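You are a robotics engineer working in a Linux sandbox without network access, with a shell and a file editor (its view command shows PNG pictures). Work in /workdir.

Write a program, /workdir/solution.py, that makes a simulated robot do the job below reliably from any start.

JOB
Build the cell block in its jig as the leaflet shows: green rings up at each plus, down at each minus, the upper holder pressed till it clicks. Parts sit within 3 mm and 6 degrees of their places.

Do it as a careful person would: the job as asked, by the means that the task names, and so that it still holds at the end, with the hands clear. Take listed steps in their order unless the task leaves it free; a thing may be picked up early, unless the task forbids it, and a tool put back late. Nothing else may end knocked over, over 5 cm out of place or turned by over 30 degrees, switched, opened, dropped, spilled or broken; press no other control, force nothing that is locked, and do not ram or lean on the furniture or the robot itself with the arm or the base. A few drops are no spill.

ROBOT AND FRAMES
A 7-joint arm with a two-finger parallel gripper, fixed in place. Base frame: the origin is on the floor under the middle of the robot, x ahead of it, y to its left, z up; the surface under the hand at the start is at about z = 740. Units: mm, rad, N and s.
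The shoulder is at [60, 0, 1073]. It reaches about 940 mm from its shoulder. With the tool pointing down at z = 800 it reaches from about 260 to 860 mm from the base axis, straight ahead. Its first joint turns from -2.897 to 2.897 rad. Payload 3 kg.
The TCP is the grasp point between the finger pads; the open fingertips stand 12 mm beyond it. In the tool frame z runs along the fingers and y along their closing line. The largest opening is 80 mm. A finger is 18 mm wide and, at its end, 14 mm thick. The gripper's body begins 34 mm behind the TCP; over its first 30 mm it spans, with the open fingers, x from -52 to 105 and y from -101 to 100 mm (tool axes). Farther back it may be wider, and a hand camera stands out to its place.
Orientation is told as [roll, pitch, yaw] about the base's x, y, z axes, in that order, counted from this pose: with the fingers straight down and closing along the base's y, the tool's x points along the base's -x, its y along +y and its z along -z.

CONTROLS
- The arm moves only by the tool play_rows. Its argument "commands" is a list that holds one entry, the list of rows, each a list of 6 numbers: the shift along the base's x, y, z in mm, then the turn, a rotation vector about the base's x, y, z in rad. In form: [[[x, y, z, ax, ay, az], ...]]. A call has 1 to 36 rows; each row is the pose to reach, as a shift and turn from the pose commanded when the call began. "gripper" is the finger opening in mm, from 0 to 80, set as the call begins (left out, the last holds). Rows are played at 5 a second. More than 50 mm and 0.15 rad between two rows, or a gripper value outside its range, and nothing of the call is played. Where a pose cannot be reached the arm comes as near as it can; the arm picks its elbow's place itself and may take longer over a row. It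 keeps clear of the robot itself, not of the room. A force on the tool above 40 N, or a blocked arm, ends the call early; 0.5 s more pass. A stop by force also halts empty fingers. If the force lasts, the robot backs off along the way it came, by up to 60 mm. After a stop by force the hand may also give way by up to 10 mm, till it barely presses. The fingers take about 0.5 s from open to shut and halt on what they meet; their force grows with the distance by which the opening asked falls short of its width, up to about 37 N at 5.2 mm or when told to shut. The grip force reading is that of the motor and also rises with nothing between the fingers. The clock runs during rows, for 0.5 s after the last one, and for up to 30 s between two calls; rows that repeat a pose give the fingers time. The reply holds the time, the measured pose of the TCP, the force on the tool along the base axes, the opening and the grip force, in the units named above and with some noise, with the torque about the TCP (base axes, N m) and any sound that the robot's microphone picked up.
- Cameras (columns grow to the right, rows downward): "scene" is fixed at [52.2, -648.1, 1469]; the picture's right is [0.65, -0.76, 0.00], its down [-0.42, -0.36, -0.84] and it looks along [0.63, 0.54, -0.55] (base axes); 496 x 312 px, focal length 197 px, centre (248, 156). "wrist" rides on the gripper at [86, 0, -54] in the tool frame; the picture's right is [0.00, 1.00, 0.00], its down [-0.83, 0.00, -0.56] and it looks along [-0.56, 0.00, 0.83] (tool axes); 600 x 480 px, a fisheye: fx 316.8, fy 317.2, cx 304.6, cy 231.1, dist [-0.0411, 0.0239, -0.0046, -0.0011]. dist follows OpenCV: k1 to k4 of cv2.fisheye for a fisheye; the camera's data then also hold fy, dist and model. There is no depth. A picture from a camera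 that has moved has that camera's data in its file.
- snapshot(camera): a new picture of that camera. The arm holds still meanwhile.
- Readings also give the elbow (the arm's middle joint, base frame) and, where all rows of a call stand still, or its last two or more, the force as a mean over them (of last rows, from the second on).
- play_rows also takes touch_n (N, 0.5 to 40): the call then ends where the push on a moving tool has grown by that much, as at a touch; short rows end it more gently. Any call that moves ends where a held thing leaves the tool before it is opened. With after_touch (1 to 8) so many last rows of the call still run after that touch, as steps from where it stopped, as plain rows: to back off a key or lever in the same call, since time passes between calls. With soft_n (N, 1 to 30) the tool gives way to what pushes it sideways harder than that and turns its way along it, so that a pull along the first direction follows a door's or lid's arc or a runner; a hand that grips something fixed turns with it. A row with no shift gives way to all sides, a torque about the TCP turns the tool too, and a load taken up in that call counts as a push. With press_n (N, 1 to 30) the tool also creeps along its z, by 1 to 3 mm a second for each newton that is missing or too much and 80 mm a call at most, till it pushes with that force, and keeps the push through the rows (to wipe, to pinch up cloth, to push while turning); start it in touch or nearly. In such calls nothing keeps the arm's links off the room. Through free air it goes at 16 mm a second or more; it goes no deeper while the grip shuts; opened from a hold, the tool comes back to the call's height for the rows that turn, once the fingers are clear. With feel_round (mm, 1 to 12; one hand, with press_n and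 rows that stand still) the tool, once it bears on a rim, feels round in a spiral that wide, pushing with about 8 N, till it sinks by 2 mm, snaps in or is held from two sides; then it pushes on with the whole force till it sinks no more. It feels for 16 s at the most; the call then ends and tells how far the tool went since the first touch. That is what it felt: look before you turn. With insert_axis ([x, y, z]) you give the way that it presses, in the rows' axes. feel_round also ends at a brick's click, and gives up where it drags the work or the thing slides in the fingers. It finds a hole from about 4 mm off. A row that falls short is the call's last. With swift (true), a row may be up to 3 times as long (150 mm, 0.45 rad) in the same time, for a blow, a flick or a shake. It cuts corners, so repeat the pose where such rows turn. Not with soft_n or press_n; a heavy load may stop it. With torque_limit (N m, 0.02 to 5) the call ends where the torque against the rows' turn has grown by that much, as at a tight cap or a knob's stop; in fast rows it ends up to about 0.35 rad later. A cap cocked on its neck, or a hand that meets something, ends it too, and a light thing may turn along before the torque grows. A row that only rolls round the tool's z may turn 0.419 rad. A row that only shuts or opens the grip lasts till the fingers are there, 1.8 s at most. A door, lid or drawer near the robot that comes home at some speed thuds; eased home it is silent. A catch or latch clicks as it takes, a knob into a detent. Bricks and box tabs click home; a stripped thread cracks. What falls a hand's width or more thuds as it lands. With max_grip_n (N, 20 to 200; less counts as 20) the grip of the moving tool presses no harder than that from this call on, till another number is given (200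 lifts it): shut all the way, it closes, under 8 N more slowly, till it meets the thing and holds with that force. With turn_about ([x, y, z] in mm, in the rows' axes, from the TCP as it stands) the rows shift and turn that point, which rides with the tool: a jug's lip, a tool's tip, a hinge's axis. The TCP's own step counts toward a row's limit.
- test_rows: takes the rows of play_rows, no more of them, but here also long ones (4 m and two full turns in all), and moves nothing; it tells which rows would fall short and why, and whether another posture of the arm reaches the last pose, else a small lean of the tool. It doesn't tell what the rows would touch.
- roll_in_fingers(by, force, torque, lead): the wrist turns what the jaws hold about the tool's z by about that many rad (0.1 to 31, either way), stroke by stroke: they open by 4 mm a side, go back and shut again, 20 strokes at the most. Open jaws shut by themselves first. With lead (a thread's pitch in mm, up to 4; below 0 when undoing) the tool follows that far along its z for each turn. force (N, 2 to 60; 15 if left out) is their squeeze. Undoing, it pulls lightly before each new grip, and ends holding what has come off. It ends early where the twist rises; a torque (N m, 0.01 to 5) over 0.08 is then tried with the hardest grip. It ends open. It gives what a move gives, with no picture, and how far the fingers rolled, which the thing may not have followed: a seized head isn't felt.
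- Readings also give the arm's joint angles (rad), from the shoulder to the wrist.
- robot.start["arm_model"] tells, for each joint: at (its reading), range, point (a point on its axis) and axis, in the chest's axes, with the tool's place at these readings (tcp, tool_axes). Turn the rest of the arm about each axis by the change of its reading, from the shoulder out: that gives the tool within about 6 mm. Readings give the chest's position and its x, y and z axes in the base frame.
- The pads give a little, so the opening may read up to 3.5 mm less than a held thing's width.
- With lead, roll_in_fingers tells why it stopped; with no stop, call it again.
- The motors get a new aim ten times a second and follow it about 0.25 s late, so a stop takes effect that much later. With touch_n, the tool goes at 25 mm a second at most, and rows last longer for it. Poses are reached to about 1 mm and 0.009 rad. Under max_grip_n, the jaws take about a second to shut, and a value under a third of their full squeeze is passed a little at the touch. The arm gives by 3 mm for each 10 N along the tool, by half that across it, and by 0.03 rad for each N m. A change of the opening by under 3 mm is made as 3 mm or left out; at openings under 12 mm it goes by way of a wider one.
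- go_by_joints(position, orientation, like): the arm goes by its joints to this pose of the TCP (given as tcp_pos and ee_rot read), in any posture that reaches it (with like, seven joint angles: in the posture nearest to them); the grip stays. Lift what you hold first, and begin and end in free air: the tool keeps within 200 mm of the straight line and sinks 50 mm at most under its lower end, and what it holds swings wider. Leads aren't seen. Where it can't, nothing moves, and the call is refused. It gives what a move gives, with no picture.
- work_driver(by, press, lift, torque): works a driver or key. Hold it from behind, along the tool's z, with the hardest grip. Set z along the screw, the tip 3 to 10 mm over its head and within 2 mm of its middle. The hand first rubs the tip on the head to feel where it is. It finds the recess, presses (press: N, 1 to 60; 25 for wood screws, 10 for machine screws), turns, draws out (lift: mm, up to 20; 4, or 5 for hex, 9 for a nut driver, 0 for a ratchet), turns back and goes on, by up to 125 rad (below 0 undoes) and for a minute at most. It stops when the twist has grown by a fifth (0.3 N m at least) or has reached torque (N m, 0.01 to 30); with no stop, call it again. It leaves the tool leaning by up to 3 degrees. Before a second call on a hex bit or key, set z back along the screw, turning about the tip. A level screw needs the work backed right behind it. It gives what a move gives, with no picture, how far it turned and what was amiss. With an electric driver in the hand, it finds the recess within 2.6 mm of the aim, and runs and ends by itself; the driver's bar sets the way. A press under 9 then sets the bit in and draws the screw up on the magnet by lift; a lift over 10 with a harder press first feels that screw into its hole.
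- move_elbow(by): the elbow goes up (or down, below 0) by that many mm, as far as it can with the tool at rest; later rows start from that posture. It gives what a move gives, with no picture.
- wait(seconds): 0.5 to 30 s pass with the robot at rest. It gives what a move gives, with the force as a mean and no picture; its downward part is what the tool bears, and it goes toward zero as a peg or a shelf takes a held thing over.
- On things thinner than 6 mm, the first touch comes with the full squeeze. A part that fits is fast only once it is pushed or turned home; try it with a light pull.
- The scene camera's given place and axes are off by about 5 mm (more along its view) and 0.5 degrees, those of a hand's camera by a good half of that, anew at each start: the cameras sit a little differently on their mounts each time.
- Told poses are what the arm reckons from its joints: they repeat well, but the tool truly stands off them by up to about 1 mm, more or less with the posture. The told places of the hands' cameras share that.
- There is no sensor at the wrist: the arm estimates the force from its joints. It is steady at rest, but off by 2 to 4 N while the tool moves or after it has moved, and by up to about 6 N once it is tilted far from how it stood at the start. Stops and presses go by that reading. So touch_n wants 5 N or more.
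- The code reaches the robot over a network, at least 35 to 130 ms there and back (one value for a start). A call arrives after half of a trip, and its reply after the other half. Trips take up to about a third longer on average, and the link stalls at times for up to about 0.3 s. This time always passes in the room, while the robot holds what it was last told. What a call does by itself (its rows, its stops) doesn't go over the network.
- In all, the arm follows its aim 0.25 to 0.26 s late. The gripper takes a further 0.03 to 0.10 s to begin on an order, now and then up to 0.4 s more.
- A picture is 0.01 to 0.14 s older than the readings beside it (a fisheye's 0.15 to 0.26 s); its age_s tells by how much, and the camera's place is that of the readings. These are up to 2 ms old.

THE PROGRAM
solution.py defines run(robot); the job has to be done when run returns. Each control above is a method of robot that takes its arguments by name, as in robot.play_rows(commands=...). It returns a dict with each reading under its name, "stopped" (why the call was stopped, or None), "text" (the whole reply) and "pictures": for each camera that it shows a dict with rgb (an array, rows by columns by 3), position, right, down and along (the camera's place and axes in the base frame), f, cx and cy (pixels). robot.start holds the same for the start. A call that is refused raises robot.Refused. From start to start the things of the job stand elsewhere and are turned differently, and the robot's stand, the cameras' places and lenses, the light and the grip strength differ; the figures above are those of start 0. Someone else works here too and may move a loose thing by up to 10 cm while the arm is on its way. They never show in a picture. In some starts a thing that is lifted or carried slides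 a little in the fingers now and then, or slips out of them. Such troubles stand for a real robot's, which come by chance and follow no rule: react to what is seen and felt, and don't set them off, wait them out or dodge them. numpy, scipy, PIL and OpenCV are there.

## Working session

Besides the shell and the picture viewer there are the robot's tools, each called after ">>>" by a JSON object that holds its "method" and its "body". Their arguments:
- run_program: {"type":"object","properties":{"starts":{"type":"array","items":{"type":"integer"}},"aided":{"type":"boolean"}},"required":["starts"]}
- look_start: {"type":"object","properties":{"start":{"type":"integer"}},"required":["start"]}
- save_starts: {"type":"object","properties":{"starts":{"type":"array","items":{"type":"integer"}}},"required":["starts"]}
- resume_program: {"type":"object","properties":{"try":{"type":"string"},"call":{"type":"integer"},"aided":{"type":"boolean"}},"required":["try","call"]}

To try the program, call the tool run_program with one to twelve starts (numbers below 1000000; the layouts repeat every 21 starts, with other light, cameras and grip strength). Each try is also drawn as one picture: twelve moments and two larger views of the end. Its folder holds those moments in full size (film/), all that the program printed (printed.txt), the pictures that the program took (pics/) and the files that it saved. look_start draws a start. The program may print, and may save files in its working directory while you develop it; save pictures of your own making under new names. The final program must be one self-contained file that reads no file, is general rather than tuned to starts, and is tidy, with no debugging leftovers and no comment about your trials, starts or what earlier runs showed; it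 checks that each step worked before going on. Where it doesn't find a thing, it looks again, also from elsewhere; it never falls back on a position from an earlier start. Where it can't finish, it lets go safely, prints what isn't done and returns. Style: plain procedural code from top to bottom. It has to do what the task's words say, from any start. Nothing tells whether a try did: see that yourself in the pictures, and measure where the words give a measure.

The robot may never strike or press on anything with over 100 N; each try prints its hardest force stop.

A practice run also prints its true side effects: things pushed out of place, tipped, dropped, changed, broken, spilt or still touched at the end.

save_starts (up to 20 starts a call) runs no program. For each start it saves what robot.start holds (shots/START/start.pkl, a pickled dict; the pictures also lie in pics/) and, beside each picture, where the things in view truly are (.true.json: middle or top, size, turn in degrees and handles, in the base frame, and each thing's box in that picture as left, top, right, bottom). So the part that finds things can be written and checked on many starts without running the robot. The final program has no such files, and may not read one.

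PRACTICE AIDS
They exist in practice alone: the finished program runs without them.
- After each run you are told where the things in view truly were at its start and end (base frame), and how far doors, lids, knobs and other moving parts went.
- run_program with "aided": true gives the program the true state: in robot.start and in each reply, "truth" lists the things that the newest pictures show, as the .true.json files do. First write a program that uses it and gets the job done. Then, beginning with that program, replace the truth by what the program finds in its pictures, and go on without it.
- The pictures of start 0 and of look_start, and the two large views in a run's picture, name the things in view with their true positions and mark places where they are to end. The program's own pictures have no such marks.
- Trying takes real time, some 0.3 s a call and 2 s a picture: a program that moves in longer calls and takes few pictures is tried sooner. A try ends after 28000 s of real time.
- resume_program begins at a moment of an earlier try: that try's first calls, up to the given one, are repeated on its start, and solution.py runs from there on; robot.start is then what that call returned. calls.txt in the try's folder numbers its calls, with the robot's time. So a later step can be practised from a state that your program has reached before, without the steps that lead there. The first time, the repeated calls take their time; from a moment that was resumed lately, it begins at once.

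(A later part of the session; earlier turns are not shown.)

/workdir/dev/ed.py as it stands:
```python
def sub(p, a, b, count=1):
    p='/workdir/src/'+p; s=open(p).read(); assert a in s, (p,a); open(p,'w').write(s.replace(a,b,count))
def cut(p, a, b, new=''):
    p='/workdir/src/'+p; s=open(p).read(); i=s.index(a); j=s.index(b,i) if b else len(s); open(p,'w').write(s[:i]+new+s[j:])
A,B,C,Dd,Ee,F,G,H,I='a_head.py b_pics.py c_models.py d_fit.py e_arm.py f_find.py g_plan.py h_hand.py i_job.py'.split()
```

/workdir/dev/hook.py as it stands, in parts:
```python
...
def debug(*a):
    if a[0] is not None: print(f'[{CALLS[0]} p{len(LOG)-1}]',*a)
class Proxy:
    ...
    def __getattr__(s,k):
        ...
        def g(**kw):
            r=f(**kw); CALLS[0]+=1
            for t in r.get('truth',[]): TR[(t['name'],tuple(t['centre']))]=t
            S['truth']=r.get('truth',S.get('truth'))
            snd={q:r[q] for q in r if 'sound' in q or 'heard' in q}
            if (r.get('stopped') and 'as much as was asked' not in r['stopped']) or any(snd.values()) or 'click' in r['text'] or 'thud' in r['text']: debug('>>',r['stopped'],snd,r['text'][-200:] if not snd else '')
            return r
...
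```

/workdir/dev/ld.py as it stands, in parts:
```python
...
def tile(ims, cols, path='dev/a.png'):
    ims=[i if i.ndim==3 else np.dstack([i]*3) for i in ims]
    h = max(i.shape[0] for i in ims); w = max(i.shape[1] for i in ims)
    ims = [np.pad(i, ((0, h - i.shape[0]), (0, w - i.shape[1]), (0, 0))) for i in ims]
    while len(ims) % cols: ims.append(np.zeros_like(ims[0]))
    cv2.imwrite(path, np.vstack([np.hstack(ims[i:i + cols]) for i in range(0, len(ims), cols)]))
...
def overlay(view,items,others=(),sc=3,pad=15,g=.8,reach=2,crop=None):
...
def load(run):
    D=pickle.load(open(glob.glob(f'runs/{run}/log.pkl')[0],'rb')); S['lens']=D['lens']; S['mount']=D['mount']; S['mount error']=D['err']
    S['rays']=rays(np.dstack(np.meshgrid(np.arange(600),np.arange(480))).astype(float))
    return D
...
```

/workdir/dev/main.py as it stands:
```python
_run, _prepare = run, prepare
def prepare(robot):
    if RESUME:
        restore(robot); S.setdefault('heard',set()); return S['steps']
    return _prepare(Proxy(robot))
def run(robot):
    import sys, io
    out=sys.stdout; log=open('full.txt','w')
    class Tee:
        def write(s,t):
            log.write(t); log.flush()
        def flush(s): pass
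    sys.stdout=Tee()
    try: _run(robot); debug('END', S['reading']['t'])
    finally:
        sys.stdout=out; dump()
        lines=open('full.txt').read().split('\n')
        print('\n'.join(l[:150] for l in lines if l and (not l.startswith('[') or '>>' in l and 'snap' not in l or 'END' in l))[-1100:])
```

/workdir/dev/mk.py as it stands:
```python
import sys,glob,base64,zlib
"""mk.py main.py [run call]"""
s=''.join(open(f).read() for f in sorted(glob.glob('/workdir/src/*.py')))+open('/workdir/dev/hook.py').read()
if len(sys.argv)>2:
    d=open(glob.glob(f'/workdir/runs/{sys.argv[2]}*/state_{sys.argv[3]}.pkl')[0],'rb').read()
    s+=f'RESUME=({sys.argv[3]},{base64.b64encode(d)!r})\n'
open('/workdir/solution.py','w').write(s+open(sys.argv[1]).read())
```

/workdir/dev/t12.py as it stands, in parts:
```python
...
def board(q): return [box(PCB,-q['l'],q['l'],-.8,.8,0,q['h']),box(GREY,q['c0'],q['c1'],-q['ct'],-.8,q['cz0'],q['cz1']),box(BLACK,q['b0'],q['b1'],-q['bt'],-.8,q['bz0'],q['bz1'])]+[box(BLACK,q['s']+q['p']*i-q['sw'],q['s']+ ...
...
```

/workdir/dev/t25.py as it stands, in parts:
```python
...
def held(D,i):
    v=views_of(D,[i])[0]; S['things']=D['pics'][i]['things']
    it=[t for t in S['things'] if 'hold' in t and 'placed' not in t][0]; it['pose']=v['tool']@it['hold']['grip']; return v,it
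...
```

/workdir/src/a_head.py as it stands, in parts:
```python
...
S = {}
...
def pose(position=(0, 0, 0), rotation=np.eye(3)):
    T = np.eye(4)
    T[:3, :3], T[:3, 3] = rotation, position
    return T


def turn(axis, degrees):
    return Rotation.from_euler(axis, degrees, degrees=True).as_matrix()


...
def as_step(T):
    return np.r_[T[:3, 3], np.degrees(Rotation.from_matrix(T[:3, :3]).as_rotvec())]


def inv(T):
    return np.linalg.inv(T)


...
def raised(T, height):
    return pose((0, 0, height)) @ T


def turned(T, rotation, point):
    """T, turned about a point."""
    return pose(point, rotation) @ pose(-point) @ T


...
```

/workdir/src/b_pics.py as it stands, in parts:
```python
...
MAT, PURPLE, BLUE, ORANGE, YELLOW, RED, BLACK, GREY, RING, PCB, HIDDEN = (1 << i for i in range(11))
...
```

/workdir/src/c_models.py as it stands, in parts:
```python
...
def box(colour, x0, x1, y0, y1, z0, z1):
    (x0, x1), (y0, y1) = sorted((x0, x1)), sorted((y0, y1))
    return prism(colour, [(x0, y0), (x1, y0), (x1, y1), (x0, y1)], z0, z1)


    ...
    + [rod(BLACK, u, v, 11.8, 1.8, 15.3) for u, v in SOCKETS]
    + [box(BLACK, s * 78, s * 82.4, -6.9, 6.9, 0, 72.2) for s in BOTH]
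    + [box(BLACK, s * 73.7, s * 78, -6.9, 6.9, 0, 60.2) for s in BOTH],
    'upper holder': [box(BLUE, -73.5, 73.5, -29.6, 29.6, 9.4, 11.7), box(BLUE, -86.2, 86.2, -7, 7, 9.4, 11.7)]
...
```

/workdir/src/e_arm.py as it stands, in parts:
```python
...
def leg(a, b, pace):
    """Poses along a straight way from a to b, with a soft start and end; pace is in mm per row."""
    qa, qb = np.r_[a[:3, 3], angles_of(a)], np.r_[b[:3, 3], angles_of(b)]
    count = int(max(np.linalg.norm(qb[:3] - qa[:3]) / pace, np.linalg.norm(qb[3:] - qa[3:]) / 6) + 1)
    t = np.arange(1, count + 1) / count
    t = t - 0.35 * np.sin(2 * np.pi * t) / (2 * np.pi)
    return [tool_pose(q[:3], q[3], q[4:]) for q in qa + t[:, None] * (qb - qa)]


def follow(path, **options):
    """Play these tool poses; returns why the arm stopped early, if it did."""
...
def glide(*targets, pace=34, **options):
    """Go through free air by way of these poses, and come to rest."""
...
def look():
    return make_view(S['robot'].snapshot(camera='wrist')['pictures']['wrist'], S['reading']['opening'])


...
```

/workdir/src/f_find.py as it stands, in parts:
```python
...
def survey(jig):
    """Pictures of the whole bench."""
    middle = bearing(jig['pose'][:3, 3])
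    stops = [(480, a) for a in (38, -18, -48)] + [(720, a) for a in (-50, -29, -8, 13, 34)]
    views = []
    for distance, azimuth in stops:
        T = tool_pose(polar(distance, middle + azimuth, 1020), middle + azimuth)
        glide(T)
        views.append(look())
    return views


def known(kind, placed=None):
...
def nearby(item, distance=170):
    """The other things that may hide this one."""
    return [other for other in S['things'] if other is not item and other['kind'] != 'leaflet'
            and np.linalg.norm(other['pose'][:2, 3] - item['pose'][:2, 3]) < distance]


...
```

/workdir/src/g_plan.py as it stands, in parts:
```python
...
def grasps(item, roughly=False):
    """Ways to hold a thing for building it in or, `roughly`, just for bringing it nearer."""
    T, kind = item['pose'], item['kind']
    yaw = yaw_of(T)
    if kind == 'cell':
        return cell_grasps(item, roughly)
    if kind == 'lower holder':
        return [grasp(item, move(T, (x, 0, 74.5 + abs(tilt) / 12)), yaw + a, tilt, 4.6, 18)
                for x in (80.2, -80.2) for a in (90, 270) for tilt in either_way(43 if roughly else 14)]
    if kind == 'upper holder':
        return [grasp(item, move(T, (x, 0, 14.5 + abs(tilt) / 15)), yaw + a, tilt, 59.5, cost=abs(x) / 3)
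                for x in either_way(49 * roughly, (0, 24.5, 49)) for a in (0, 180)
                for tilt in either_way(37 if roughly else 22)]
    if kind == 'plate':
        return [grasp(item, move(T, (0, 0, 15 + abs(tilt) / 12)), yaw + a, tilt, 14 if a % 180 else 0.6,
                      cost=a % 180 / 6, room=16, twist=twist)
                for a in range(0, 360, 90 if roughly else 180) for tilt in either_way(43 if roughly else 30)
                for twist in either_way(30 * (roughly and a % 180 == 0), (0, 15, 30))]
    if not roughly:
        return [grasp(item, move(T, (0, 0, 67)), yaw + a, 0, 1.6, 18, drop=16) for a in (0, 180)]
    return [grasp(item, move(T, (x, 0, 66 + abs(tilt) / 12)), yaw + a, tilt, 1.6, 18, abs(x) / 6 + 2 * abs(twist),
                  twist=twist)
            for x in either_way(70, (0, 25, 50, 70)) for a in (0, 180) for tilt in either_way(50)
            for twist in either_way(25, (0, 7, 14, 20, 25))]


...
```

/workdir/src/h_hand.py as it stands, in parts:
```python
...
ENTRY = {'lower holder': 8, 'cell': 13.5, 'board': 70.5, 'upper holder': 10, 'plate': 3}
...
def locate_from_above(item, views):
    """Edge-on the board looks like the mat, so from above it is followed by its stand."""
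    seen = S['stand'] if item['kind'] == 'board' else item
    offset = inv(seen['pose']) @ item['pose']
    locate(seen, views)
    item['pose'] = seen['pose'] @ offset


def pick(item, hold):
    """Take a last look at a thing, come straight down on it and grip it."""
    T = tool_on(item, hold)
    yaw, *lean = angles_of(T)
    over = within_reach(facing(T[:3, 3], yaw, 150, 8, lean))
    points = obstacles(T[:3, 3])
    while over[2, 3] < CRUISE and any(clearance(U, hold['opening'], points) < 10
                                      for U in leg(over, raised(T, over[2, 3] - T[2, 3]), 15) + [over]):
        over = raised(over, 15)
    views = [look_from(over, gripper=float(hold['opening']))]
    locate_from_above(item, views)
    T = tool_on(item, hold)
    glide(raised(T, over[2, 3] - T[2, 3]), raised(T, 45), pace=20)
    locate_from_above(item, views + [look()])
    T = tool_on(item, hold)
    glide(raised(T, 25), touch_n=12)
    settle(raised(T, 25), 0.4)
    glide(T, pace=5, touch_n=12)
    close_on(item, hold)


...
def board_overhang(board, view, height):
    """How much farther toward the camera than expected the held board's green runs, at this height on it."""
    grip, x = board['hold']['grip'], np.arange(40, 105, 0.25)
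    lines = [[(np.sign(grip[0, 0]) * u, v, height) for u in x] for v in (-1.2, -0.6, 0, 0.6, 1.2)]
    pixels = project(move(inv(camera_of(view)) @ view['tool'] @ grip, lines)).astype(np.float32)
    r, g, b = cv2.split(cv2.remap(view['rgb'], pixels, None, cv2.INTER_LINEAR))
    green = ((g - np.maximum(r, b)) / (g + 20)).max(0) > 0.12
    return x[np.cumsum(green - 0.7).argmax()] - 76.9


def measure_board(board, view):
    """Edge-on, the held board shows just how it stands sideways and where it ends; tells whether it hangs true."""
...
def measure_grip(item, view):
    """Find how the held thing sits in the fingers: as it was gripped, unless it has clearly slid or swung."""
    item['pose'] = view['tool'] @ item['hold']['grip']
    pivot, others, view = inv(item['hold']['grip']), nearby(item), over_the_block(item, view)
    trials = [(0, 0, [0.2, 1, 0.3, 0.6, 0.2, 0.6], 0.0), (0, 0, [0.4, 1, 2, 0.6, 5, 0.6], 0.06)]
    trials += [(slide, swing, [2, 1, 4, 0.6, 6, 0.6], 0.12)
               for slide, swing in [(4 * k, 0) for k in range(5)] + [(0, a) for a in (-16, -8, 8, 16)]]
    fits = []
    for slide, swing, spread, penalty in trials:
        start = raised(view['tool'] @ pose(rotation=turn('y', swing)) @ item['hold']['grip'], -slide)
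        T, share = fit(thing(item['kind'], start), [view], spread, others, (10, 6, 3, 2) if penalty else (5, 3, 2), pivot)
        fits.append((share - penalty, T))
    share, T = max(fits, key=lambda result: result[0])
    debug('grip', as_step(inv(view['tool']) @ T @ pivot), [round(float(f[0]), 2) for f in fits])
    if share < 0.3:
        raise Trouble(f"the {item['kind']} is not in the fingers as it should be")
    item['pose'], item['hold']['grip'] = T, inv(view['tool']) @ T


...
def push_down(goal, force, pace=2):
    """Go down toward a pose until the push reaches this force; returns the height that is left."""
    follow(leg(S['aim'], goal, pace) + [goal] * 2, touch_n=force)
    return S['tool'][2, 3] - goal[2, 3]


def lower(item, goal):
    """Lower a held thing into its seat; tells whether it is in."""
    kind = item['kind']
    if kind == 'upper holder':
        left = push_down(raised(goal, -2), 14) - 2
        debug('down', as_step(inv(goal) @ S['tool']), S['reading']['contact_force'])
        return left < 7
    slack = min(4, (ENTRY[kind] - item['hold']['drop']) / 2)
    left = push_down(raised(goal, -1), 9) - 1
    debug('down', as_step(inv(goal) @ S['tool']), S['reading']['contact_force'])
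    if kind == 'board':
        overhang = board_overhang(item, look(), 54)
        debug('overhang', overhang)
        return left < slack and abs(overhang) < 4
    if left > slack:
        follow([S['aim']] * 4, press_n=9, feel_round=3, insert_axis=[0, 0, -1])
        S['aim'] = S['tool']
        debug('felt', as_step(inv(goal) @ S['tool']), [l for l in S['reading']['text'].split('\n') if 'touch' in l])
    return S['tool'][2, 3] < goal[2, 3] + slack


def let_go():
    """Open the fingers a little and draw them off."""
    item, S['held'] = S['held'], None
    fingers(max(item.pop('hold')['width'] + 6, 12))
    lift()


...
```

```bash
cd /workdir && python - <<'E'
exec(open('/workdir/dev/ed.py').read())
sub(Ee,"""    count = int(max(np.linalg.norm(qb[:3] - qa[:3]) / pace, np.linalg.norm(qb[3:] - qa[3:]) / 6) + 1)
""","""    change = qb - qa
    count = int(max(np.linalg.norm(change[:3]) / pace, (abs(change[3]) + np.linalg.norm(change[4:])) / 6) + 1)
""")
sub(Ee,"qa + t[:, None] * (qb - qa)]","qa + t[:, None] * change]")
sub(C,"box(BLACK, s * 78, s * 82.4,","box(BLACK, s * 77.5, s * 82.4,")
sub(C,"s * 73.7, s * 78,","s * 73.7, s * 77.5,")
sub(G,"for x in (80.2, -80.2) for a in (90, 270)","for x in (80, -80) for a in (90, 270)")
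sub(H,"for v in (-1.2, -0.6, 0, 0.6, 1.2)]","for v in np.arange(-4.5, 4.6, 0.5)]")
sub(H,"""    locate_from_above(item, views + [look()])
""","""    views.append(look())
    locate_from_above(item, views[1:])
    locate_from_above(item, views)
""")
sub(H,"trials += [(slide, swing, [2, 1, 4, 0.6, 6, 0.6], 0.12)","trials += [(slide, swing, [0.4, 1, 3, 0.6, 5, 0.6], 0.12)")
cut(H,'def lower(','def let_go','''def thread_board(board, goal):
    """Enter the board between the posts: one corner first, that corner against its post, then the other."""
    grip = board['hold']['grip']
    side, seat = np.sign(grip[0, 0]), raised(goal, -board['hold']['drop']) @ grip
    glide(*(seat @ pose((side * shift, 0, height))
            @ turned(np.eye(4), turn('y', side * tilt), np.array([side * 77, 0, 0])) @ inv(grip)
            for shift, height, tilt in ((-2, 73.5, 3), (-2, 65.5, 3), (1.2, 65.5, 3), (1.2, 65.5, 1.5), (1.2, 65, 0),
                                        (0, 64, 0))), pace=1.5)


def lower(item, goal):
    """Lower a held thing into its seat; tells whether it is in."""
    kind = item['kind']
    if kind == 'upper holder':
        left = push_down(raised(goal, -2), 14) - 2
        debug('down', as_step(inv(goal) @ S['tool']), S['reading']['contact_force'])
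        return left < 7
    if kind == 'board':
        thread_board(item, goal)
        debug('threaded', as_step(inv(goal) @ S['tool']), S['reading']['contact_force'])
    slack = min(4, (ENTRY[kind] - item['hold']['drop']) / 2)
    left = push_down(raised(goal, -1), 9) - 1
    debug('down', as_step(inv(goal) @ S['tool']), S['reading']['contact_force'])
    if kind == 'board':
        overhang = board_overhang(item, look(), 54)
        debug('overhang', overhang)
        return left < slack and abs(overhang) < 4
    if left > slack:
        follow([S['aim']] * 4, press_n=9, feel_round=3, insert_axis=[0, 0, -1])
        S['aim'] = S['tool']
        debug('felt', as_step(inv(goal) @ S['tool']), [l for l in S['reading']['text'].split('\\n') if 'touch' in l])
    return S['tool'][2, 3] < goal[2, 3] + slack


''')
E
cat > dev/t32.py <<'E'
exec(open('/workdir/dev/t25.py').read().split("if __name__")[0])
for run,idx in (('020_start1',(73,75,77)),('020_start16',(72,74,75,76)),('020_start6',(80,81)),('020_start0',(70,)),('018_start15',(70,))):
    D=load(run)
    for i in idx:
        v,it=held(D,i); print(run,i,end=' '); measure_board(it,v)
ims=[]
for run,i in (('020_start16',44),('020_start16',52),('020_start1',40),('020_start1',63),('018_start15',44)):
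    D=load(run); v,it=held(D,i); ims.append(overlay(v,[it],nearby(it),sc=3,crop=(245,230,365,440))); measure_grip(it,v)
tile(ims,5)
E
python dev/t32.py; grep -h "felt\|placed" runs/020_start*/full.txt | awk '{print}' | cut -c1-120 | awk '/felt/||NR%4==0' | head -40
```

```text
020_start1 73 board [ 0.   -0.19  0.   -0.34  0.   -0.32] 0.9 overhang -0.15000000000000568
020_start1 75 board [ 0.   -0.18  0.    0.07  0.    0.18] 0.76 overhang 0.3499999999999943
020_start1 77 board [ 0.    0.12  0.    0.24  0.   -0.14] 0.8 overhang 0.3499999999999943
020_start16 72 board [ 0.    1.11  0.   -0.24  0.   -0.33] 0.74 overhang 0.8499999999999943
020_start16 74 board [-0.   -0.43  0.    0.23 -0.    0.55] 0.41 overhang -7.650000000000006
020_start16 75 board [-0.    0.62  0.    0.56  0.   -0.19] 0.34 overhang 5.349999999999994
020_start16 76 board [-0.    1.02  0.   -0.33  0.   -0.31] 0.66 overhang 1.0999999999999943
020_start6 80 board [ 0.    0.27  0.   -0.33 -0.    0.18] 0.6 overhang -0.4000000000000057
020_start6 81 board [-0.    0.48  0.   -0.36  0.   -0.12] 0.29 overhang 5.349999999999994
020_start0 70 board [-0.    1.09  0.    0.01  0.   -0.3 ] 0.83 overhang 1.0999999999999943
018_start15 70 board [ 0.    0.18 -0.   -0.71 -0.   -0.58] 0.75 overhang 0.8499999999999943
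grip [0.32 0.9  0.4  0.1  0.07 0.03] [0.59, 0.56, 0.48, 0.47, 0.36, 0.13, 0.15, 0.36, 0.36, 0.47, 0.15]
grip [ 0.34  0.96  0.24 -0.09  0.   -0.04] [0.59, 0.56, 0.5, 0.51, 0.29, 0.1, 0.14, 0.31, 0.31, 0.47, 0.11]
grip [ 0.01 -0.37  6.31  0.67 -2.54 -0.45] [0.34, 0.83, 0.77, 0.72, 0.39, 0.23, 0.24, 0.43, 0.37, 0.17, 0.34]
grip [-0.28 -0.57 -0.71 -0.67 -0.39  0.01] [0.58, 0.58, 0.52, 0.5, 0.13, 0.09, 0.11, 0.26, 0.25, 0.11, 0.18]
grip [ 0.73 -0.66  0.29  0.63  0.07  0.36] [0.58, 0.58, 0.52, 0.45, 0.45, 0.31, 0.29, 0.52, 0.52, 0.42, 0.47]
[108 p29] placed [-0.3  -0.69  1.25] [0. 0. 0.] 0.89
[192 p45] placed [ 0.28 -0.3   1.1 ] [ 0.  0. -0.] 0.86
[273 p61] placed [ 0.47 -0.47 -0.05] [-0. -0.  0.] 0.81
[391 p82] placed [1.07 1.3  0.51] [0.   0.   0.08] 0.91
[73 p20] felt [-1.23 -1.92  0.78  0.26 -0.11 -0.23] ['the tool went since the first touch: [0.3, 2.4, -13.5]']
[141 p33] placed [-0.87 -0.09  1.07] [0. 0. 0.] 0.85
[224 p47] felt [ 0.07 -1.79 -0.18  0.3  -0.85 -0.33] ['the tool went since the first touch: [1.7, 0.8, -13.3]']
[228 p48] placed [ 0.24 -0.21  0.67] [-0. -0. -0.] 0.94
[309 p64] placed [-0.64  0.04  0.55] [0. 0. 0.] 0.76
[112 p35] placed [-0.29 -0.28  0.81] [0. 0. 0.] 0.89
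[50 p17] placed [-0.17 -0.35  0.8 ] [ 0.  -0.   0.1] 0.87
[148 p33] placed [-1.14 -0.32  1.77] [0. 0. 0.] 0.86
[232 p49] placed [0.39 0.04 0.94] [ 0. -0.  0.] 0.93
[287 p60] felt [-1.85 -0.2  -3.26 -0.3  -0.53  1.22] ['the tool went since the first touch: [0.4, -2.0, 0.5]']
[297 p61] felt [ 0.93  1.95 -2.67  0.39 -0.03  0.7 ] ['the tool went since the first touch: [1.3, 1.9, 0.0]']
[424 p83] placed [1.54 0.64 1.41] [0.  0.  0.1] 0.91
[43 p17] placed [-0.13 -0.7   2.2 ] [ 0. -0.  0.] 0.92
[158 p43] placed [-0.48 -0.07  1.18] [ 0.  0. -0.] 0.85
[62 p20] felt [-2.32 -0.05  0.54 -0.39 -0.56  0.07] ['the tool went since the first touch: [-2.3, 1.7, -13.7]']
[66 p21] placed [-0.25  1.02  0.4 ] [0. 0. 0.] 0.94
[161 p37] placed [-0.12  0.02  0.76] [0. 0. 0.] 0.9
[254 p53] placed [0.38 0.6  0.24] [ 0.  0. -0.] 0.94
[276 p56] felt [-1.89  2.26 12.52  0.23  0.15 -1.66] ['the tool went since the first touch: [-3.3, -0.3, -3.1]']
[348 p75] placed [-0.16 -0.36 -0.13] [ 0. -0. -0.] 0.84
```

View /workdir/dev/a.png

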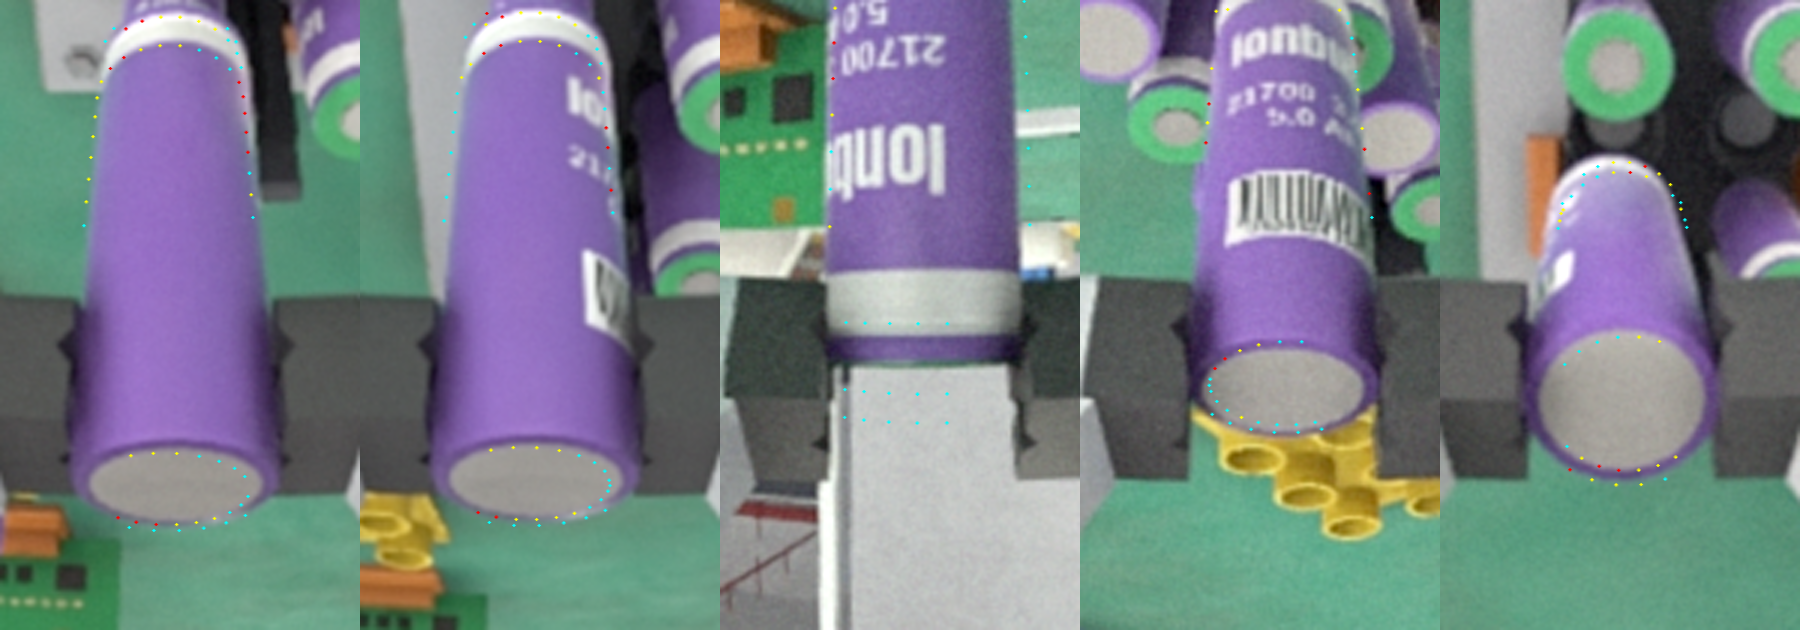

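```bash
cd /workdir && f(){ grep -v "^chest\|^stopped\|CHECK\|>>" runs/$1/full.txt | awk -v a=$2 -v b=$3 '{n=substr($1,2)+0; if(n>=a&&n<=b)print}' | cut -c1-140; echo; }; f 020_start6 49 66; f 020_start6 254 293; f 020_start1 55 77;  f 020_start1 208 228; f 020_start16 281 302
```

```text
[49 p18] locate cell [0.43 0.48 0.18] 0.75
[51 p19] locate cell [ 0.03  0.1  -0.23] 0.77
[55 p19] pick cell [ 0.15  0.25  0.09  0.1  -0.1  -0.09] width 20.5 37.9
[58 p20] grip [-0.29  0.35 -0.13 -0.18 -0.33  0.36] [0.71, 0.63, 0.57, 0.59, 0.45, 0.44, 0.44, 0.51, 0.57, 0.58, 0.57]
[58 p20] base [ 0.14  0.37  0.55  0.    0.   -0.13] 0.89
[60 p20] settled [ 0.01 -0.11  0.37 -0.12  0.07 -0.05] [1.0, -1.1, -0.2]
[61 p20] down [ -1.36  -0.1  -12.96  -0.12   0.07  -0.05] [0.4, -1.5, 1.3]
[62 p20] felt [-2.32 -0.05  0.54 -0.39 -0.56  0.07] ['the tool went since the first touch: [-2.3, 1.7, -13.7]']
[66 p21] placed [-0.25  1.02  0.4 ] [0. 0. 0.] 0.94
[66 p21] STEP plus cell in the far row, column 3
[66 p21] PART cell [ 828.69 -166.2   774.84] [60.  0.  0.] [ 0. -0. 27.]

[254 p53] placed [0.38 0.6  0.24] [ 0.  0. -0.] 0.94
[254 p53] STEP minus cell in the near row, column 2
[254 p53] PART cell [ 712.18 -296.46  781.36] [0. 0. 0.] [ -0.    0.  -38.5]
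[256 p54] locate cell [ 0.41  0.   -0.23] 0.86
[258 p55] locate cell [ 0.16 -0.11 -1.17] 0.83
[265 p55] pick cell [-0.16  0.06  0.26 -0.17  0.11 -0.11] width 19.9 37.9
[268 p56] grip [-0.13  0.53 -0.73  1.04  0.23  0.01] [0.83, 0.77, 0.71, 0.71, 0.31, 0.18, 0.18, 0.23, 0.24, 0.71, 0.71]
[268 p56] base [-0.59 -0.39  0.79  0.    0.    0.23] 0.79
[274 p56] settled [ 0.07 -0.18  0.07  0.01 -0.11  0.23] [0.0, -1.0, -0.7]
[275 p56] down [-0.58 -0.6  -3.53 -0.05 -0.17  0.23] [-0.2, -1.8, -0.6]
[276 p56] felt [-1.89  2.26 12.52  0.23  0.15 -1.66] ['the tool went since the first touch: [-3.3, -0.3, -3.1]']
[280 p57] placed [-1.52  0.17 -0.21] [ 0.  0. -0.] 0.91
[280 p57] STEP minus cell in the near row, column 4
[280 p57] PART cell [ 726.07 -194.73  782.29] [15.  0. -0.] [ -0.    0.  -38.5]
[282 p58] locate cell [ 0.17  0.05 -0.91] 0.75
[284 p59] locate cell [ 0.2  -0.01 -1.14] 0.78
[291 p59] pick cell [ 0.8   0.21  0.25  0.29 -0.29  0.05] width 19.9 38.4

[55 p19] locate cell [ 0.14  0.21 -0.52] 0.81
[62 p19] pick cell [ 0.11 -0.47  0.52 -0.01 -0.1  -0.09] width 20.7 31.6
[65 p20] grip [-0.7  -0.49 -0.57  0.35 -0.51 -0.39] [0.75, 0.68, 0.62, 0.41, 0.41, 0.42, 0.34, 0.54, 0.62, 0.62, 0.62]
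[65 p20] base [ 0.75  1.08  0.51  0.    0.   -0.07] 0.93
[71 p20] settled [-0.32 -0.36 -0.12 -0.18  0.   -0.06] [-1.2, -0.9, 0.1]
[72 p20] down [ -1.53   0.29 -13.06  -0.18   0.    -0.06] [-1.4, -1.4, 2.0]
[73 p20] felt [-1.23 -1.92  0.78  0.26 -0.11 -0.23] ['the tool went since the first touch: [0.3, 2.4, -13.5]']
[77 p21] placed [-0.09 -0.43  0.71] [0. 0. 0.] 0.91
[77 p21] STEP plus cell in the far row, column 3
[77 p21] PART cell [ 801.18 -104.86  775.26] [15.  0.  0.] [-0.  0. 27.]

[208 p46] locate cell [-0.03  0.07 -0.01] 0.81
[213 p46] pick cell [ 0.17 -0.09  0.37 -0.23 -0.11  0.01] width 20.7 31.7
[216 p47] grip [-0.34 -0.42 -0.27  0.3  -0.68 -0.1 ] [0.71, 0.67, 0.61, 0.61, 0.23, 0.08, 0.21, 0.35, 0.47, 0.61, 0.18]
[216 p47] base [ 0.57  0.26  0.86  0.    0.   -0.11] 0.78
[222 p47] settled [ 0.67  0.8   0.54 -0.09 -0.05 -0.44] [-1.4, -1.1, -0.3]
[223 p47] down [  0.71   0.18 -13.66  -0.09  -0.05  -0.44] [-2.7, 0.0, 1.9]
[224 p47] felt [ 0.07 -1.79 -0.18  0.3  -0.85 -0.33] ['the tool went since the first touch: [1.7, 0.8, -13.3]']
[228 p48] placed [ 0.24 -0.21  0.67] [-0. -0. -0.] 0.94
[228 p48] STEP minus cell in the far row, column 4
[228 p48] PART cell [ 776.83 -250.08  782.17] [15.  0. -0.] [ -0.   0. -27.]

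[281 p60] grip [ 3.74  0.82 -2.45  0.55 -1.89 -0.2 ] [0.57, 0.52, 0.57, 0.55, 0.29, 0.3, 0.15, 0.3, 0.29, 0.23, 0.23]
[281 p60] base [-0.18 -0.05  0.78  0.    0.   -0.04] 0.74
[285 p60] settled [ 0.09 -0.2   0.01  0.02 -0.01  0.08] [-0.4, -1.1, -0.1]
[286 p60] down [-0.03  0.62 -2.69  0.02 -0.01  0.08] [-0.7, -1.9, 0.9]
[287 p60] felt [-1.85 -0.2  -3.26 -0.3  -0.53  1.22] ['the tool went since the first touch: [0.4, -2.0, 0.5]']
[289 p61] grip [ 0.76 -0.03  0.3  -0.31  1.52 -0.34] [0.73, 0.63, 0.59, 0.55, 0.53, 0.3, 0.16, 0.32, 0.25, 0.59, 0.12]
[289 p61] base [ 0.42 -0.35  0.59  0.    0.   -0.06] 0.73
[295 p61] settled [ 0.08 -0.47  0.41  0.05 -0.09  0.19] [-1.1, -1.2, 0.6]
[296 p61] down [ 0.09 -0.01 -2.69  0.05 -0.09  0.19] [-2.5, -1.0, 2.4]
[297 p61] felt [ 0.93  1.95 -2.67  0.39 -0.03  0.7 ] ['the tool went since the first touch: [1.3, 1.9, 0.0]']
[299 p62] grip [-0.13  0.25  0.62  0.96  0.01  0.31] [0.65, 0.58, 0.52, 0.52, 0.26, 0.16, 0.16, 0.25, 0.28, 0.27, 0.55]
[299 p62] base [-0.19  0.16  0.73  0.    0.   -0.03] 0.75
```

```bash
cd /workdir && ls runs/020_start13 runs/020_start2 | grep state | tr '\n' ' '; python dev/mk.py dev/main.py 020_start1/ 330 2>&1 | tail -1; sed -i 's#runs/{sys.argv\[2\]}\*/state#runs/{sys.argv[2]}/state#' dev/mk.py; python dev/mk.py dev/main.py 020_start1 330
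```

```text
state_112.pkl state_133.pkl state_157.pkl state_175.pkl state_26.pkl state_51.pkl state_76.pkl state_94.pkl state_115.pkl state_136.pkl state_158.pkl state_180.pkl state_207.pkl state_26.pkl state_43.pkl state_60.pkl state_85.pkl IndexError: list index out of range
```

>>> {"method": "resume_program", "body": {"try": "020_start1", "call": 330}}

```text
start 1: the program ran to its end; ended at 902 s after 141 calls; force stops 0; side effects: none; picture: runs/021_start1/film.png
truly, at the start (base frame, mm): black lower holder middle [731.0, 200.0, 776.0], turned -85.0 degrees; green sensing board middle [556.0, 574.0, 781.0], turned 15.0 degrees; banded cell middle [931.0, -108.0, 775.0], turned 36.0 degrees; banded cell middle [722.0, -215.0, 781.0], turned -13.0 degrees; banded cell middle [778.0, -249.0, 781.0], turned 128.0 degrees; banded cell middle [733.0, -260.0, 781.0], turned 81.0 degrees; banded cell middle [802.0, -103.0, 775.0], turned 37.0 degrees; banded cell middle [582.0, 285.0, 775.0], turned 17.0 degrees; banded cell middle [712.0, -170.0, 781.0], turned -107.0 degrees; banded cell middle [725.0, 333.0, 781.0], turned -166.0 degrees; banded cell middle [698.0, 485.0, 775.0], turned 104.0 degrees; banded cell middle [502.0, 427.0, 775.0], turned -50.0 degrees; banded cell middle [677.0, 377.0, 781.0], turned 53.0 degrees; banded cell middle [721.0, 425.0, 781.0], turned 6.0 degrees; tabbed nickel plate middle [472.0, -247.0, 750.0], turned 132.0 degrees; tabbed nickel plate middle [540.0, -350.0, 750.0], turned 101.0 degrees
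truly, at the end (base frame, mm): black lower holder middle [595.0, 99.0, 786.0], turned -90.0 degrees; banded cell middle [577.0, 38.0, 787.0], turned 176.0 degrees; banded cell middle [612.0, 38.0, 787.0], turned 43.0 degrees; tabbed nickel plate middle [594.0, 50.0, 835.0], turned -90.0 degrees; tabbed nickel plate middle [594.0, 148.0, 835.0], turned -90.0 degrees; tabbed nickel plate middle [595.0, 99.0, 835.0], turned -90.0 degrees; blue upper holder middle [595.0, 99.0, 821.0], turned -90.0 degrees; yellow cell caddy middle [745.0, -209.0, 752.0], turned -76.0 degrees; leaflet middle [944.0, 162.0, 873.0], turned -102.0 degrees; yellow cell caddy middle [700.0, 378.0, 752.0], turned -88.0 degrees
[444 p20] >> stopped in row 4: it sank and bears again, or is held from two sides; the commanded pose is now the measured one {} .0, 0.0, 1072.9]
chest axes: [[1.0, -0.0001, 0.0], [0.0001, 1.0, 0.0], [0.0, 0.0, 1.0]]
stopped in row 4: it sank and bears again, or is held from two sides; the commanded pose is now the measured one
The cell block is built.
[471 p25] END 901.9
```

```bash
cd /workdir; grep -v "^chest\|^stopped\|CHECK\|>>\|locate" runs/021_start1/full.txt | cut -c1-140; python dev/mk.py dev/main.py 020_start2 207
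```

```text
[330 p-1] STEP board
[334 p1] inspect [-0.    0.43  0.02  1.03  0.    0.02] [ 0.74 -0.3  -6.99 -1.03 -0.   -0.29]
[334 p1] PART board [555.53 572.21 747.5 ] [14.88  0.    0.  ] [-0. -0. 67.]
[343 p3] pick board [-0.17  0.34  0.28  0.17  0.    0.03] width 0.8 31.8
[346 p4] board [-0.   -0.5   0.    0.33  0.   -0.13] 0.75 overhang -0.15000000000000568
[346 p4] base [ 1.07 -0.32  0.57  0.    0.   -0.1 ] 0.8
[352 p4] settled [ 0.38  0.82 -0.29  0.04  0.   -0.24] [-0.3, -1.4, 0.1]
[353 p4] threaded [  0.68   0.59 -48.49  -0.36  -0.4   -0.24] [-1.1, -1.2, 0.0]
[354 p4] down [-0.12 -0.48 -0.6   0.04 -0.4  -0.18] [0.9, -1.8, 4.5]
[355 p5] overhang -0.4000000000000057
[359 p6] placed [-0.16 -0.84  1.4 ] [0.   0.   0.02] 0.75
[359 p6] STEP upper holder
[361 p7] base [0.16 0.04 0.73 0.   0.   0.04] 0.77
[361 p7] PART upper holder [710.14 -25.71 739.28] [69.71  0.    0.  ] [-0.   0.  14.5]
[369 p9] pick upper holder [ 0.57 -0.68 -0.54  0.    0.    0.13] width 59.7 31.5
[372 p10] grip [-1.1  -0.41  0.19  0.57  0.08 -0.33] [0.89, 0.84, 0.78, 0.8, 0.8, 0.8, 0.01, 0.8, 0.8, 0.8, 0.03]
[372 p10] base [-0.02  0.01  0.67  0.    0.    0.  ] 0.84
[378 p10] settled [ 0.26  0.45  0.62 -0.   -0.33 -0.01] [0.1, 0.5, 1.1]
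[379 p10] down [-1.46 -0.84 -9.7   0.74  0.36 -0.18] [-0.7, 1.1, 3.7]
[381 p11] grip [-0.29 -0.04  2.44 -0.17  1.95  0.31] [0.72, 0.86, 0.79, 0.8, 0.8, 0.8, 0.16, 0.79, 0.8, 0.8, 0.04]
[381 p11] base [ 0.07 -0.24  0.5   0.    0.    0.  ] 0.84
[385 p11] settled [-0.21 -0.02 -0.13 -0.13  0.02 -0.17] [-2.6, -2.0, 0.8]
[386 p11] down [-1.45 -1.29 -4.1   0.27  0.25 -0.17] [-0.9, 3.6, 12.8]
[390 p12] resting [-0.03  0.64  4.91] 0.9
[395 p12] press 3 [0.14 1.   6.09] [-1.3, -3.3, 8.0]
[396 p12] press 1 [0.34 1.   6.09] [-4.0, -1.3, 12.6]
[397 p12] press -1 [0.24 1.   5.89] [-3.1, 0.0, 16.0]
[398 p12] press -3 [0.54 1.   5.49] [-3.6, 2.4, 18.1]
[399 p12] press -5 [0.74 0.8  1.59] [-2.3, 3.2, 13.7]
[402 p13] placed [0.31 0.45 0.37] [0.   0.   0.19] 0.96
[402 p13] STEP nickel plate 1
[402 p13] PART plate [ 539.44 -352.13  740.01] [-78.5   0.    0. ] [-0. -0. 15.]
[411 p15] pick plate [-0.08  0.14  0.35  0.11  0.23  0.08] width 1.5 31.9
[415 p16] grip [ 0.5  -0.49  0.42  0.05  0.02 -0.25] [0.9, 0.89, 0.83, 0.88, -0.12, -0.12, -0.12, 0.83, 0.78, 0.88, -0.12]
[415 p16] base [ 0.    0.1   0.65  0.    0.   -0.03] 1.0
[421 p16] settled [-0.17  0.11  0.13 -0.47 -0.03 -0.34] [-1.8, -0.9, 1.8]
[422 p16] down [-0.17 -0.39  0.13 -0.18 -0.03 -0.22] [-1.9, 0.7, 3.5]
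[426 p17] placed [-0.92  0.96  0.08] [0.   0.   0.07] 0.92
[426 p17] STEP nickel plate 2
[426 p17] PART plate [ 586.31 -210.33  740.31] [-32.77   0.     0.  ] [ 0. -0. 15.]
[433 p19] pick plate [-0.56 -0.1  -0.36 -0.17 -0.11 -0.32] width 0.9 32.1
[436 p20] grip [ 0.16 -0.52  0.31  0.13 -0.02  0.02] [1.0, 0.94, 0.88, 0.88, -0.12, -0.12, -0.12, 0.88, 0.88, 0.88, 0.88]
[436 p20] base [ 0.18 -0.22  0.49  0.    0.    0.01] 0.96
[442 p20] settled [ 0.19 -0.46 -0.42  0.07 -0.08 -0.06] [-2.5, -0.6, 1.2]
[443 p20] down [ 0.08 -0.55 -3.62  0.13  0.1   0.06] [-0.2, -1.1, 1.7]
[444 p20] felt [-0.71 -1.76 -0.03  0.41 -0.42 -0.17] ['the tool went since the first touch: [1.1, 0.9, -3.4]']
[448 p21] placed [0.81 0.84 0.33] [0.   0.   0.04] 0.88
[448 p21] STEP nickel plate 3
[448 p21] PART plate [ 471.48 -248.53  740.54] [-47.85   0.     0.  ] [ 0.  0. 15.]
[455 p23] pick plate [-0.46 -0.57  0.17 -0.11 -0.    0.33] width 1.5 32.1
[458 p24] grip [ 0.4  -0.45  0.61  0.13 -0.03 -0.15] [1.0, 0.94, 0.88, 0.88, 0.88, -0.12, -0.12, 0.88, 0.88, 0.88, -0.12]
[458 p24] base [ 0.12 -0.09  0.17  0.    0.    0.31] 0.96
[464 p24] settled [ 0.31 -0.22  0.33  0.01  0.08  0.02] [-1.6, -0.1, 2.2]
[465 p24] down [-0.29 -0.32 -0.47 -0.16 -0.03  0.08] [0.7, -1.6, 4.2]
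[469 p25] placed [-0.64 -0.12  0.35] [ 0.    0.   -0.17] 0.85
The cell block is built.
[471 p25] END 901.9
```

>>> {"method": "resume_program", "body": {"try": "020_start2", "call": 207}}

```text
start 2: the program ran to its end; ended at 1049 s after 340 calls; force stops 0; side effects: none; picture: runs/022_start2/film.png
truly, at the start (base frame, mm): black lower holder middle [742.0, 299.0, 776.0], turned -94.0 degrees; green sensing board middle [705.0, 633.0, 781.0], turned -20.0 degrees; banded cell middle [843.0, -115.0, 775.0], turned 11.0 degrees; banded cell middle [687.0, -78.0, 781.0], turned -46.0 degrees; banded cell middle [716.0, -136.0, 781.0], turned 95.0 degrees; banded cell middle [672.0, -122.0, 781.0], turned 48.0 degrees; banded cell middle [835.0, -4.0, 775.0], turned -128.0 degrees; banded cell middle [614.0, 395.0, 775.0], turned -128.0 degrees; banded cell middle [702.0, -35.0, 781.0], turned -140.0 degrees; banded cell middle [723.0, 440.0, 781.0], turned 165.0 degrees; banded cell middle [744.0, 482.0, 781.0], turned 71.0 degrees; banded cell middle [524.0, 450.0, 775.0], turned 76.0 degrees; banded cell middle [703.0, 502.0, 781.0], turned 24.0 degrees; banded cell middle [764.0, 523.0, 781.0], turned -23.0 degrees; tabbed nickel plate middle [506.0, -279.0, 750.0], turned 73.0 degrees; tabbed nickel plate middle [504.0, -140.0, 750.0], turned -86.0 degrees
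truly, at the end (base frame, mm): black lower holder middle [595.0, 199.0, 786.0], turned -90.0 degrees; banded cell middle [578.0, 162.0, 787.0], turned 118.0 degrees; banded cell middle [578.0, 138.0, 787.0], turned 152.0 degrees; banded cell middle [578.0, 187.0, 787.0], turned -52.0 degrees; banded cell middle [613.0, 138.0, 787.0], turned -167.0 degrees; banded cell middle [578.0, 212.0, 787.0], turned 31.0 degrees; tabbed nickel plate middle [596.0, 199.0, 835.0], turned 90.0 degrees; tabbed nickel plate middle [596.0, 150.0, 835.0], turned -90.0 degrees; tabbed nickel plate middle [596.0, 248.0, 835.0], turned -90.0 degrees; blue upper holder middle [595.0, 199.0, 821.0], turned 90.0 degrees; yellow cell caddy middle [709.0, -86.0, 752.0], turned -109.0 degrees; yellow cell caddy middle [723.0, 492.0, 752.0], turned -117.0 degrees; leaflet middle [1008.0, 194.0, 873.0], turned -95.0 degrees
upper holder: the upper holder is not where it was
The cell block is built.
[547 p66] END 1048.9
```

```bash
cd /workdir; grep -v "^chest\|^stopped\|CHECK\|>>\|locate cell\|settled" runs/022_start2/full.txt | cut -c1-130 | awk 'NR<14{print} /STEP board/{f=1} /STEP nickel/{f=0} f'
```

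```text
[207 p-1] STEP plus cell in the near row, column 5
[207 p-1] nearer cell [527.    69.82 751.81] [181.56   1.01 -36.99] [0. 0. 0.] [368.09 467.63 775.  ]
[216 p1] pick cell [ 0.35  0.18  0.    0.01 -0.1  -0.02] width 20.2 31.8
[220 p2] grip [-0.37 -0.22 -0.16 -0.51 -0.21  0.75] [0.88, 0.8, 0.74, 0.27, 0.39, 0.39, 0.27, 0.74, 0.74, 0.76, 0.76]
[223 p2] landed [-0.72  0.05 -1.17  0.01  0.06  0.02] [-0.5, -1.1, -1.0]
[225 p2] PART cell [368.09 467.63 775.  ] [90.  0.  0.] [-0.  0. 27.]
[232 p4] pick cell [ 0.04  0.17  0.18  0.11 -0.23 -0.18] width 20.9 31.6
[235 p5] grip [-0.12 -0.17  0.49 -0.21 -0.27 -0.01] [0.71, 0.65, 0.59, 0.6, 0.22, 0.17, 0.17, 0.59, 0.58, 0.6, 0.6]
[235 p5] base [-0.04 -0.17  1.4   0.    0.   -0.06] 0.85
[242 p5] down [-0.87 -0.65  0.7   0.02  0.07  0.25] [-0.8, -0.2, 1.1]
[246 p6] placed [ 0.31 -0.4   1.01] [0. 0. 0.] 0.94
[246 p6] STEP minus cell in the far row, column 2
[246 p6] PART cell [763.08 524.89 782.23] [210.    15.   -25.98] [  0.  -0. -35.]
[380 p30] STEP board
[384 p32] locate board [ 1.42  0.29 -0.51] 0.94
[384 p32] inspect [ 0.   -0.3   0.05 -0.84 -0.    0.03] [ 0.69  0.93 -7.25  0.84  0.   -0.1 ]
[384 p32] PART board [703.95 634.19 747.5 ] [  4.8    4.18 -49.82] [70.    0.   70.17]
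[387 p33] locate stand [ 0.02  0.03 -0.97] 0.88
[389 p34] locate stand [ 1.6  -0.72  0.19] 0.75
[389 p34] locate stand [-0.46  0.21 -0.03] 0.78
[394 p34] pick board [ 0.37  0.16 -0.18 -0.09 -0.19  0.17] width 0.7 32.2
[404 p34] landed [ 0.59  0.49 -0.23 -0.1  -0.11 -0.08] [-0.6, -0.3, 4.8]
[407 p34] pick board [ 0.13  0.09 -0.1   0.11 -0.11 -0.13] width 0.7 31.7
[410 p35] board [-0.   -0.26  0.   -0.13 -0.   -0.04] 0.86 overhang -0.6500000000000057
[410 p35] base [ 0.03 -0.02  1.13  0.    0.   -0.18] 0.83
[415 p35] threaded [  0.37  -0.55 -48.38   0.27   0.23   0.14] [0.3, -1.1, -0.3]
[416 p35] down [0.37 0.06 0.92 0.22 0.23 0.14] [-0.5, -0.7, 0.3]
[417 p36] overhang 0.3499999999999943
[421 p37] placed [1.06 0.01 1.15] [ 0.    0.   -0.07] 0.67
[421 p37] STEP upper holder
[423 p38] base [0.18 0.14 0.98 0.   0.   0.03] 0.77
[423 p38] PART upper holder [776.13 113.88 738.14] [44.98  0.    0.  ] [ 0.  -0.  14.5]
[425 p39] locate upper holder [ 0.27 -1.42  3.11] 0.97
[427 p40] locate upper holder [0. 0. 0.] 0.0
upper holder: the upper holder is not where it was
[445 p48] STEP upper holder
[447 p49] base [-0.23 -0.19  1.22  0.    0.    0.04] 0.79
[447 p49] PART upper holder [806.73 175.47 739.6 ] [43.12  0.    0.  ] [-0.   0.  14.5]
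[449 p50] locate upper holder [ 1.47 -0.14 -0.46] 0.86
[451 p51] locate upper holder [-0.48 -1.35  1.74] 0.91
[451 p51] locate upper holder [-0.16  0.15 -0.09] 0.85
[454 p51] pick upper holder [ 0.18 -0.69 -0.1   0.11  0.11  0.05] width 59.8 32.0
[457 p52] grip [ 0.31 -0.22  1.94 -0.19  0.29 -0.09] [0.95, 0.89, 0.83, 0.83, 0.83, 0.83, 0.83, 0.83, 0.83, 0.83, 0.33]
[457 p52] base [ 0.    0.39  0.17  0.    0.   -0.  ] 0.68
[464 p52] down [ 0.02 -0.58 -4.99  0.21 -0.12 -0.35] [-1.7, -1.0, 0.7]
[468 p53] resting [1.4  0.13 5.92] 0.94
[471 p53] press 3 [1.43 0.59 5.51] [-0.8, -0.9, 7.9]
[472 p53] press 1 [1.43 0.59 5.51] [0.0, 0.1, 10.6]
[473 p53] press -1 [1.23 0.49 5.41] [2.3, 1.3, 14.3]
[474 p53] press -3 [0.03 0.49 1.61] [2.1, 2.1, 10.4]
[477 p54] placed [ 0.24 -0.16  1.23] [0.   0.   0.38] 0.88
```

```bash
cd /workdir && python - <<'E'
p='dev/main.py'; s=open(p).read()
s=s.replace("""if l and (not l.startswith('[') or '>>' in l and 'snap' not in l or 'END' in l))[-1100:])""","""if l and not l.startswith(('[','chest','stopped in')))[-500:])""")
open(p,'w').write(s)
p='dev/hook.py'; s=open(p).read()
s=s.replace("debug('>>',r['stopped'],snd,r['text'][-200:] if not snd else '')","debug('>>',str(r['stopped'])[:60],snd,r['tcp_pos'])")
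open(p,'w').write(s)
E
python dev/mk.py dev/main.py
```

```text
(no output)
```

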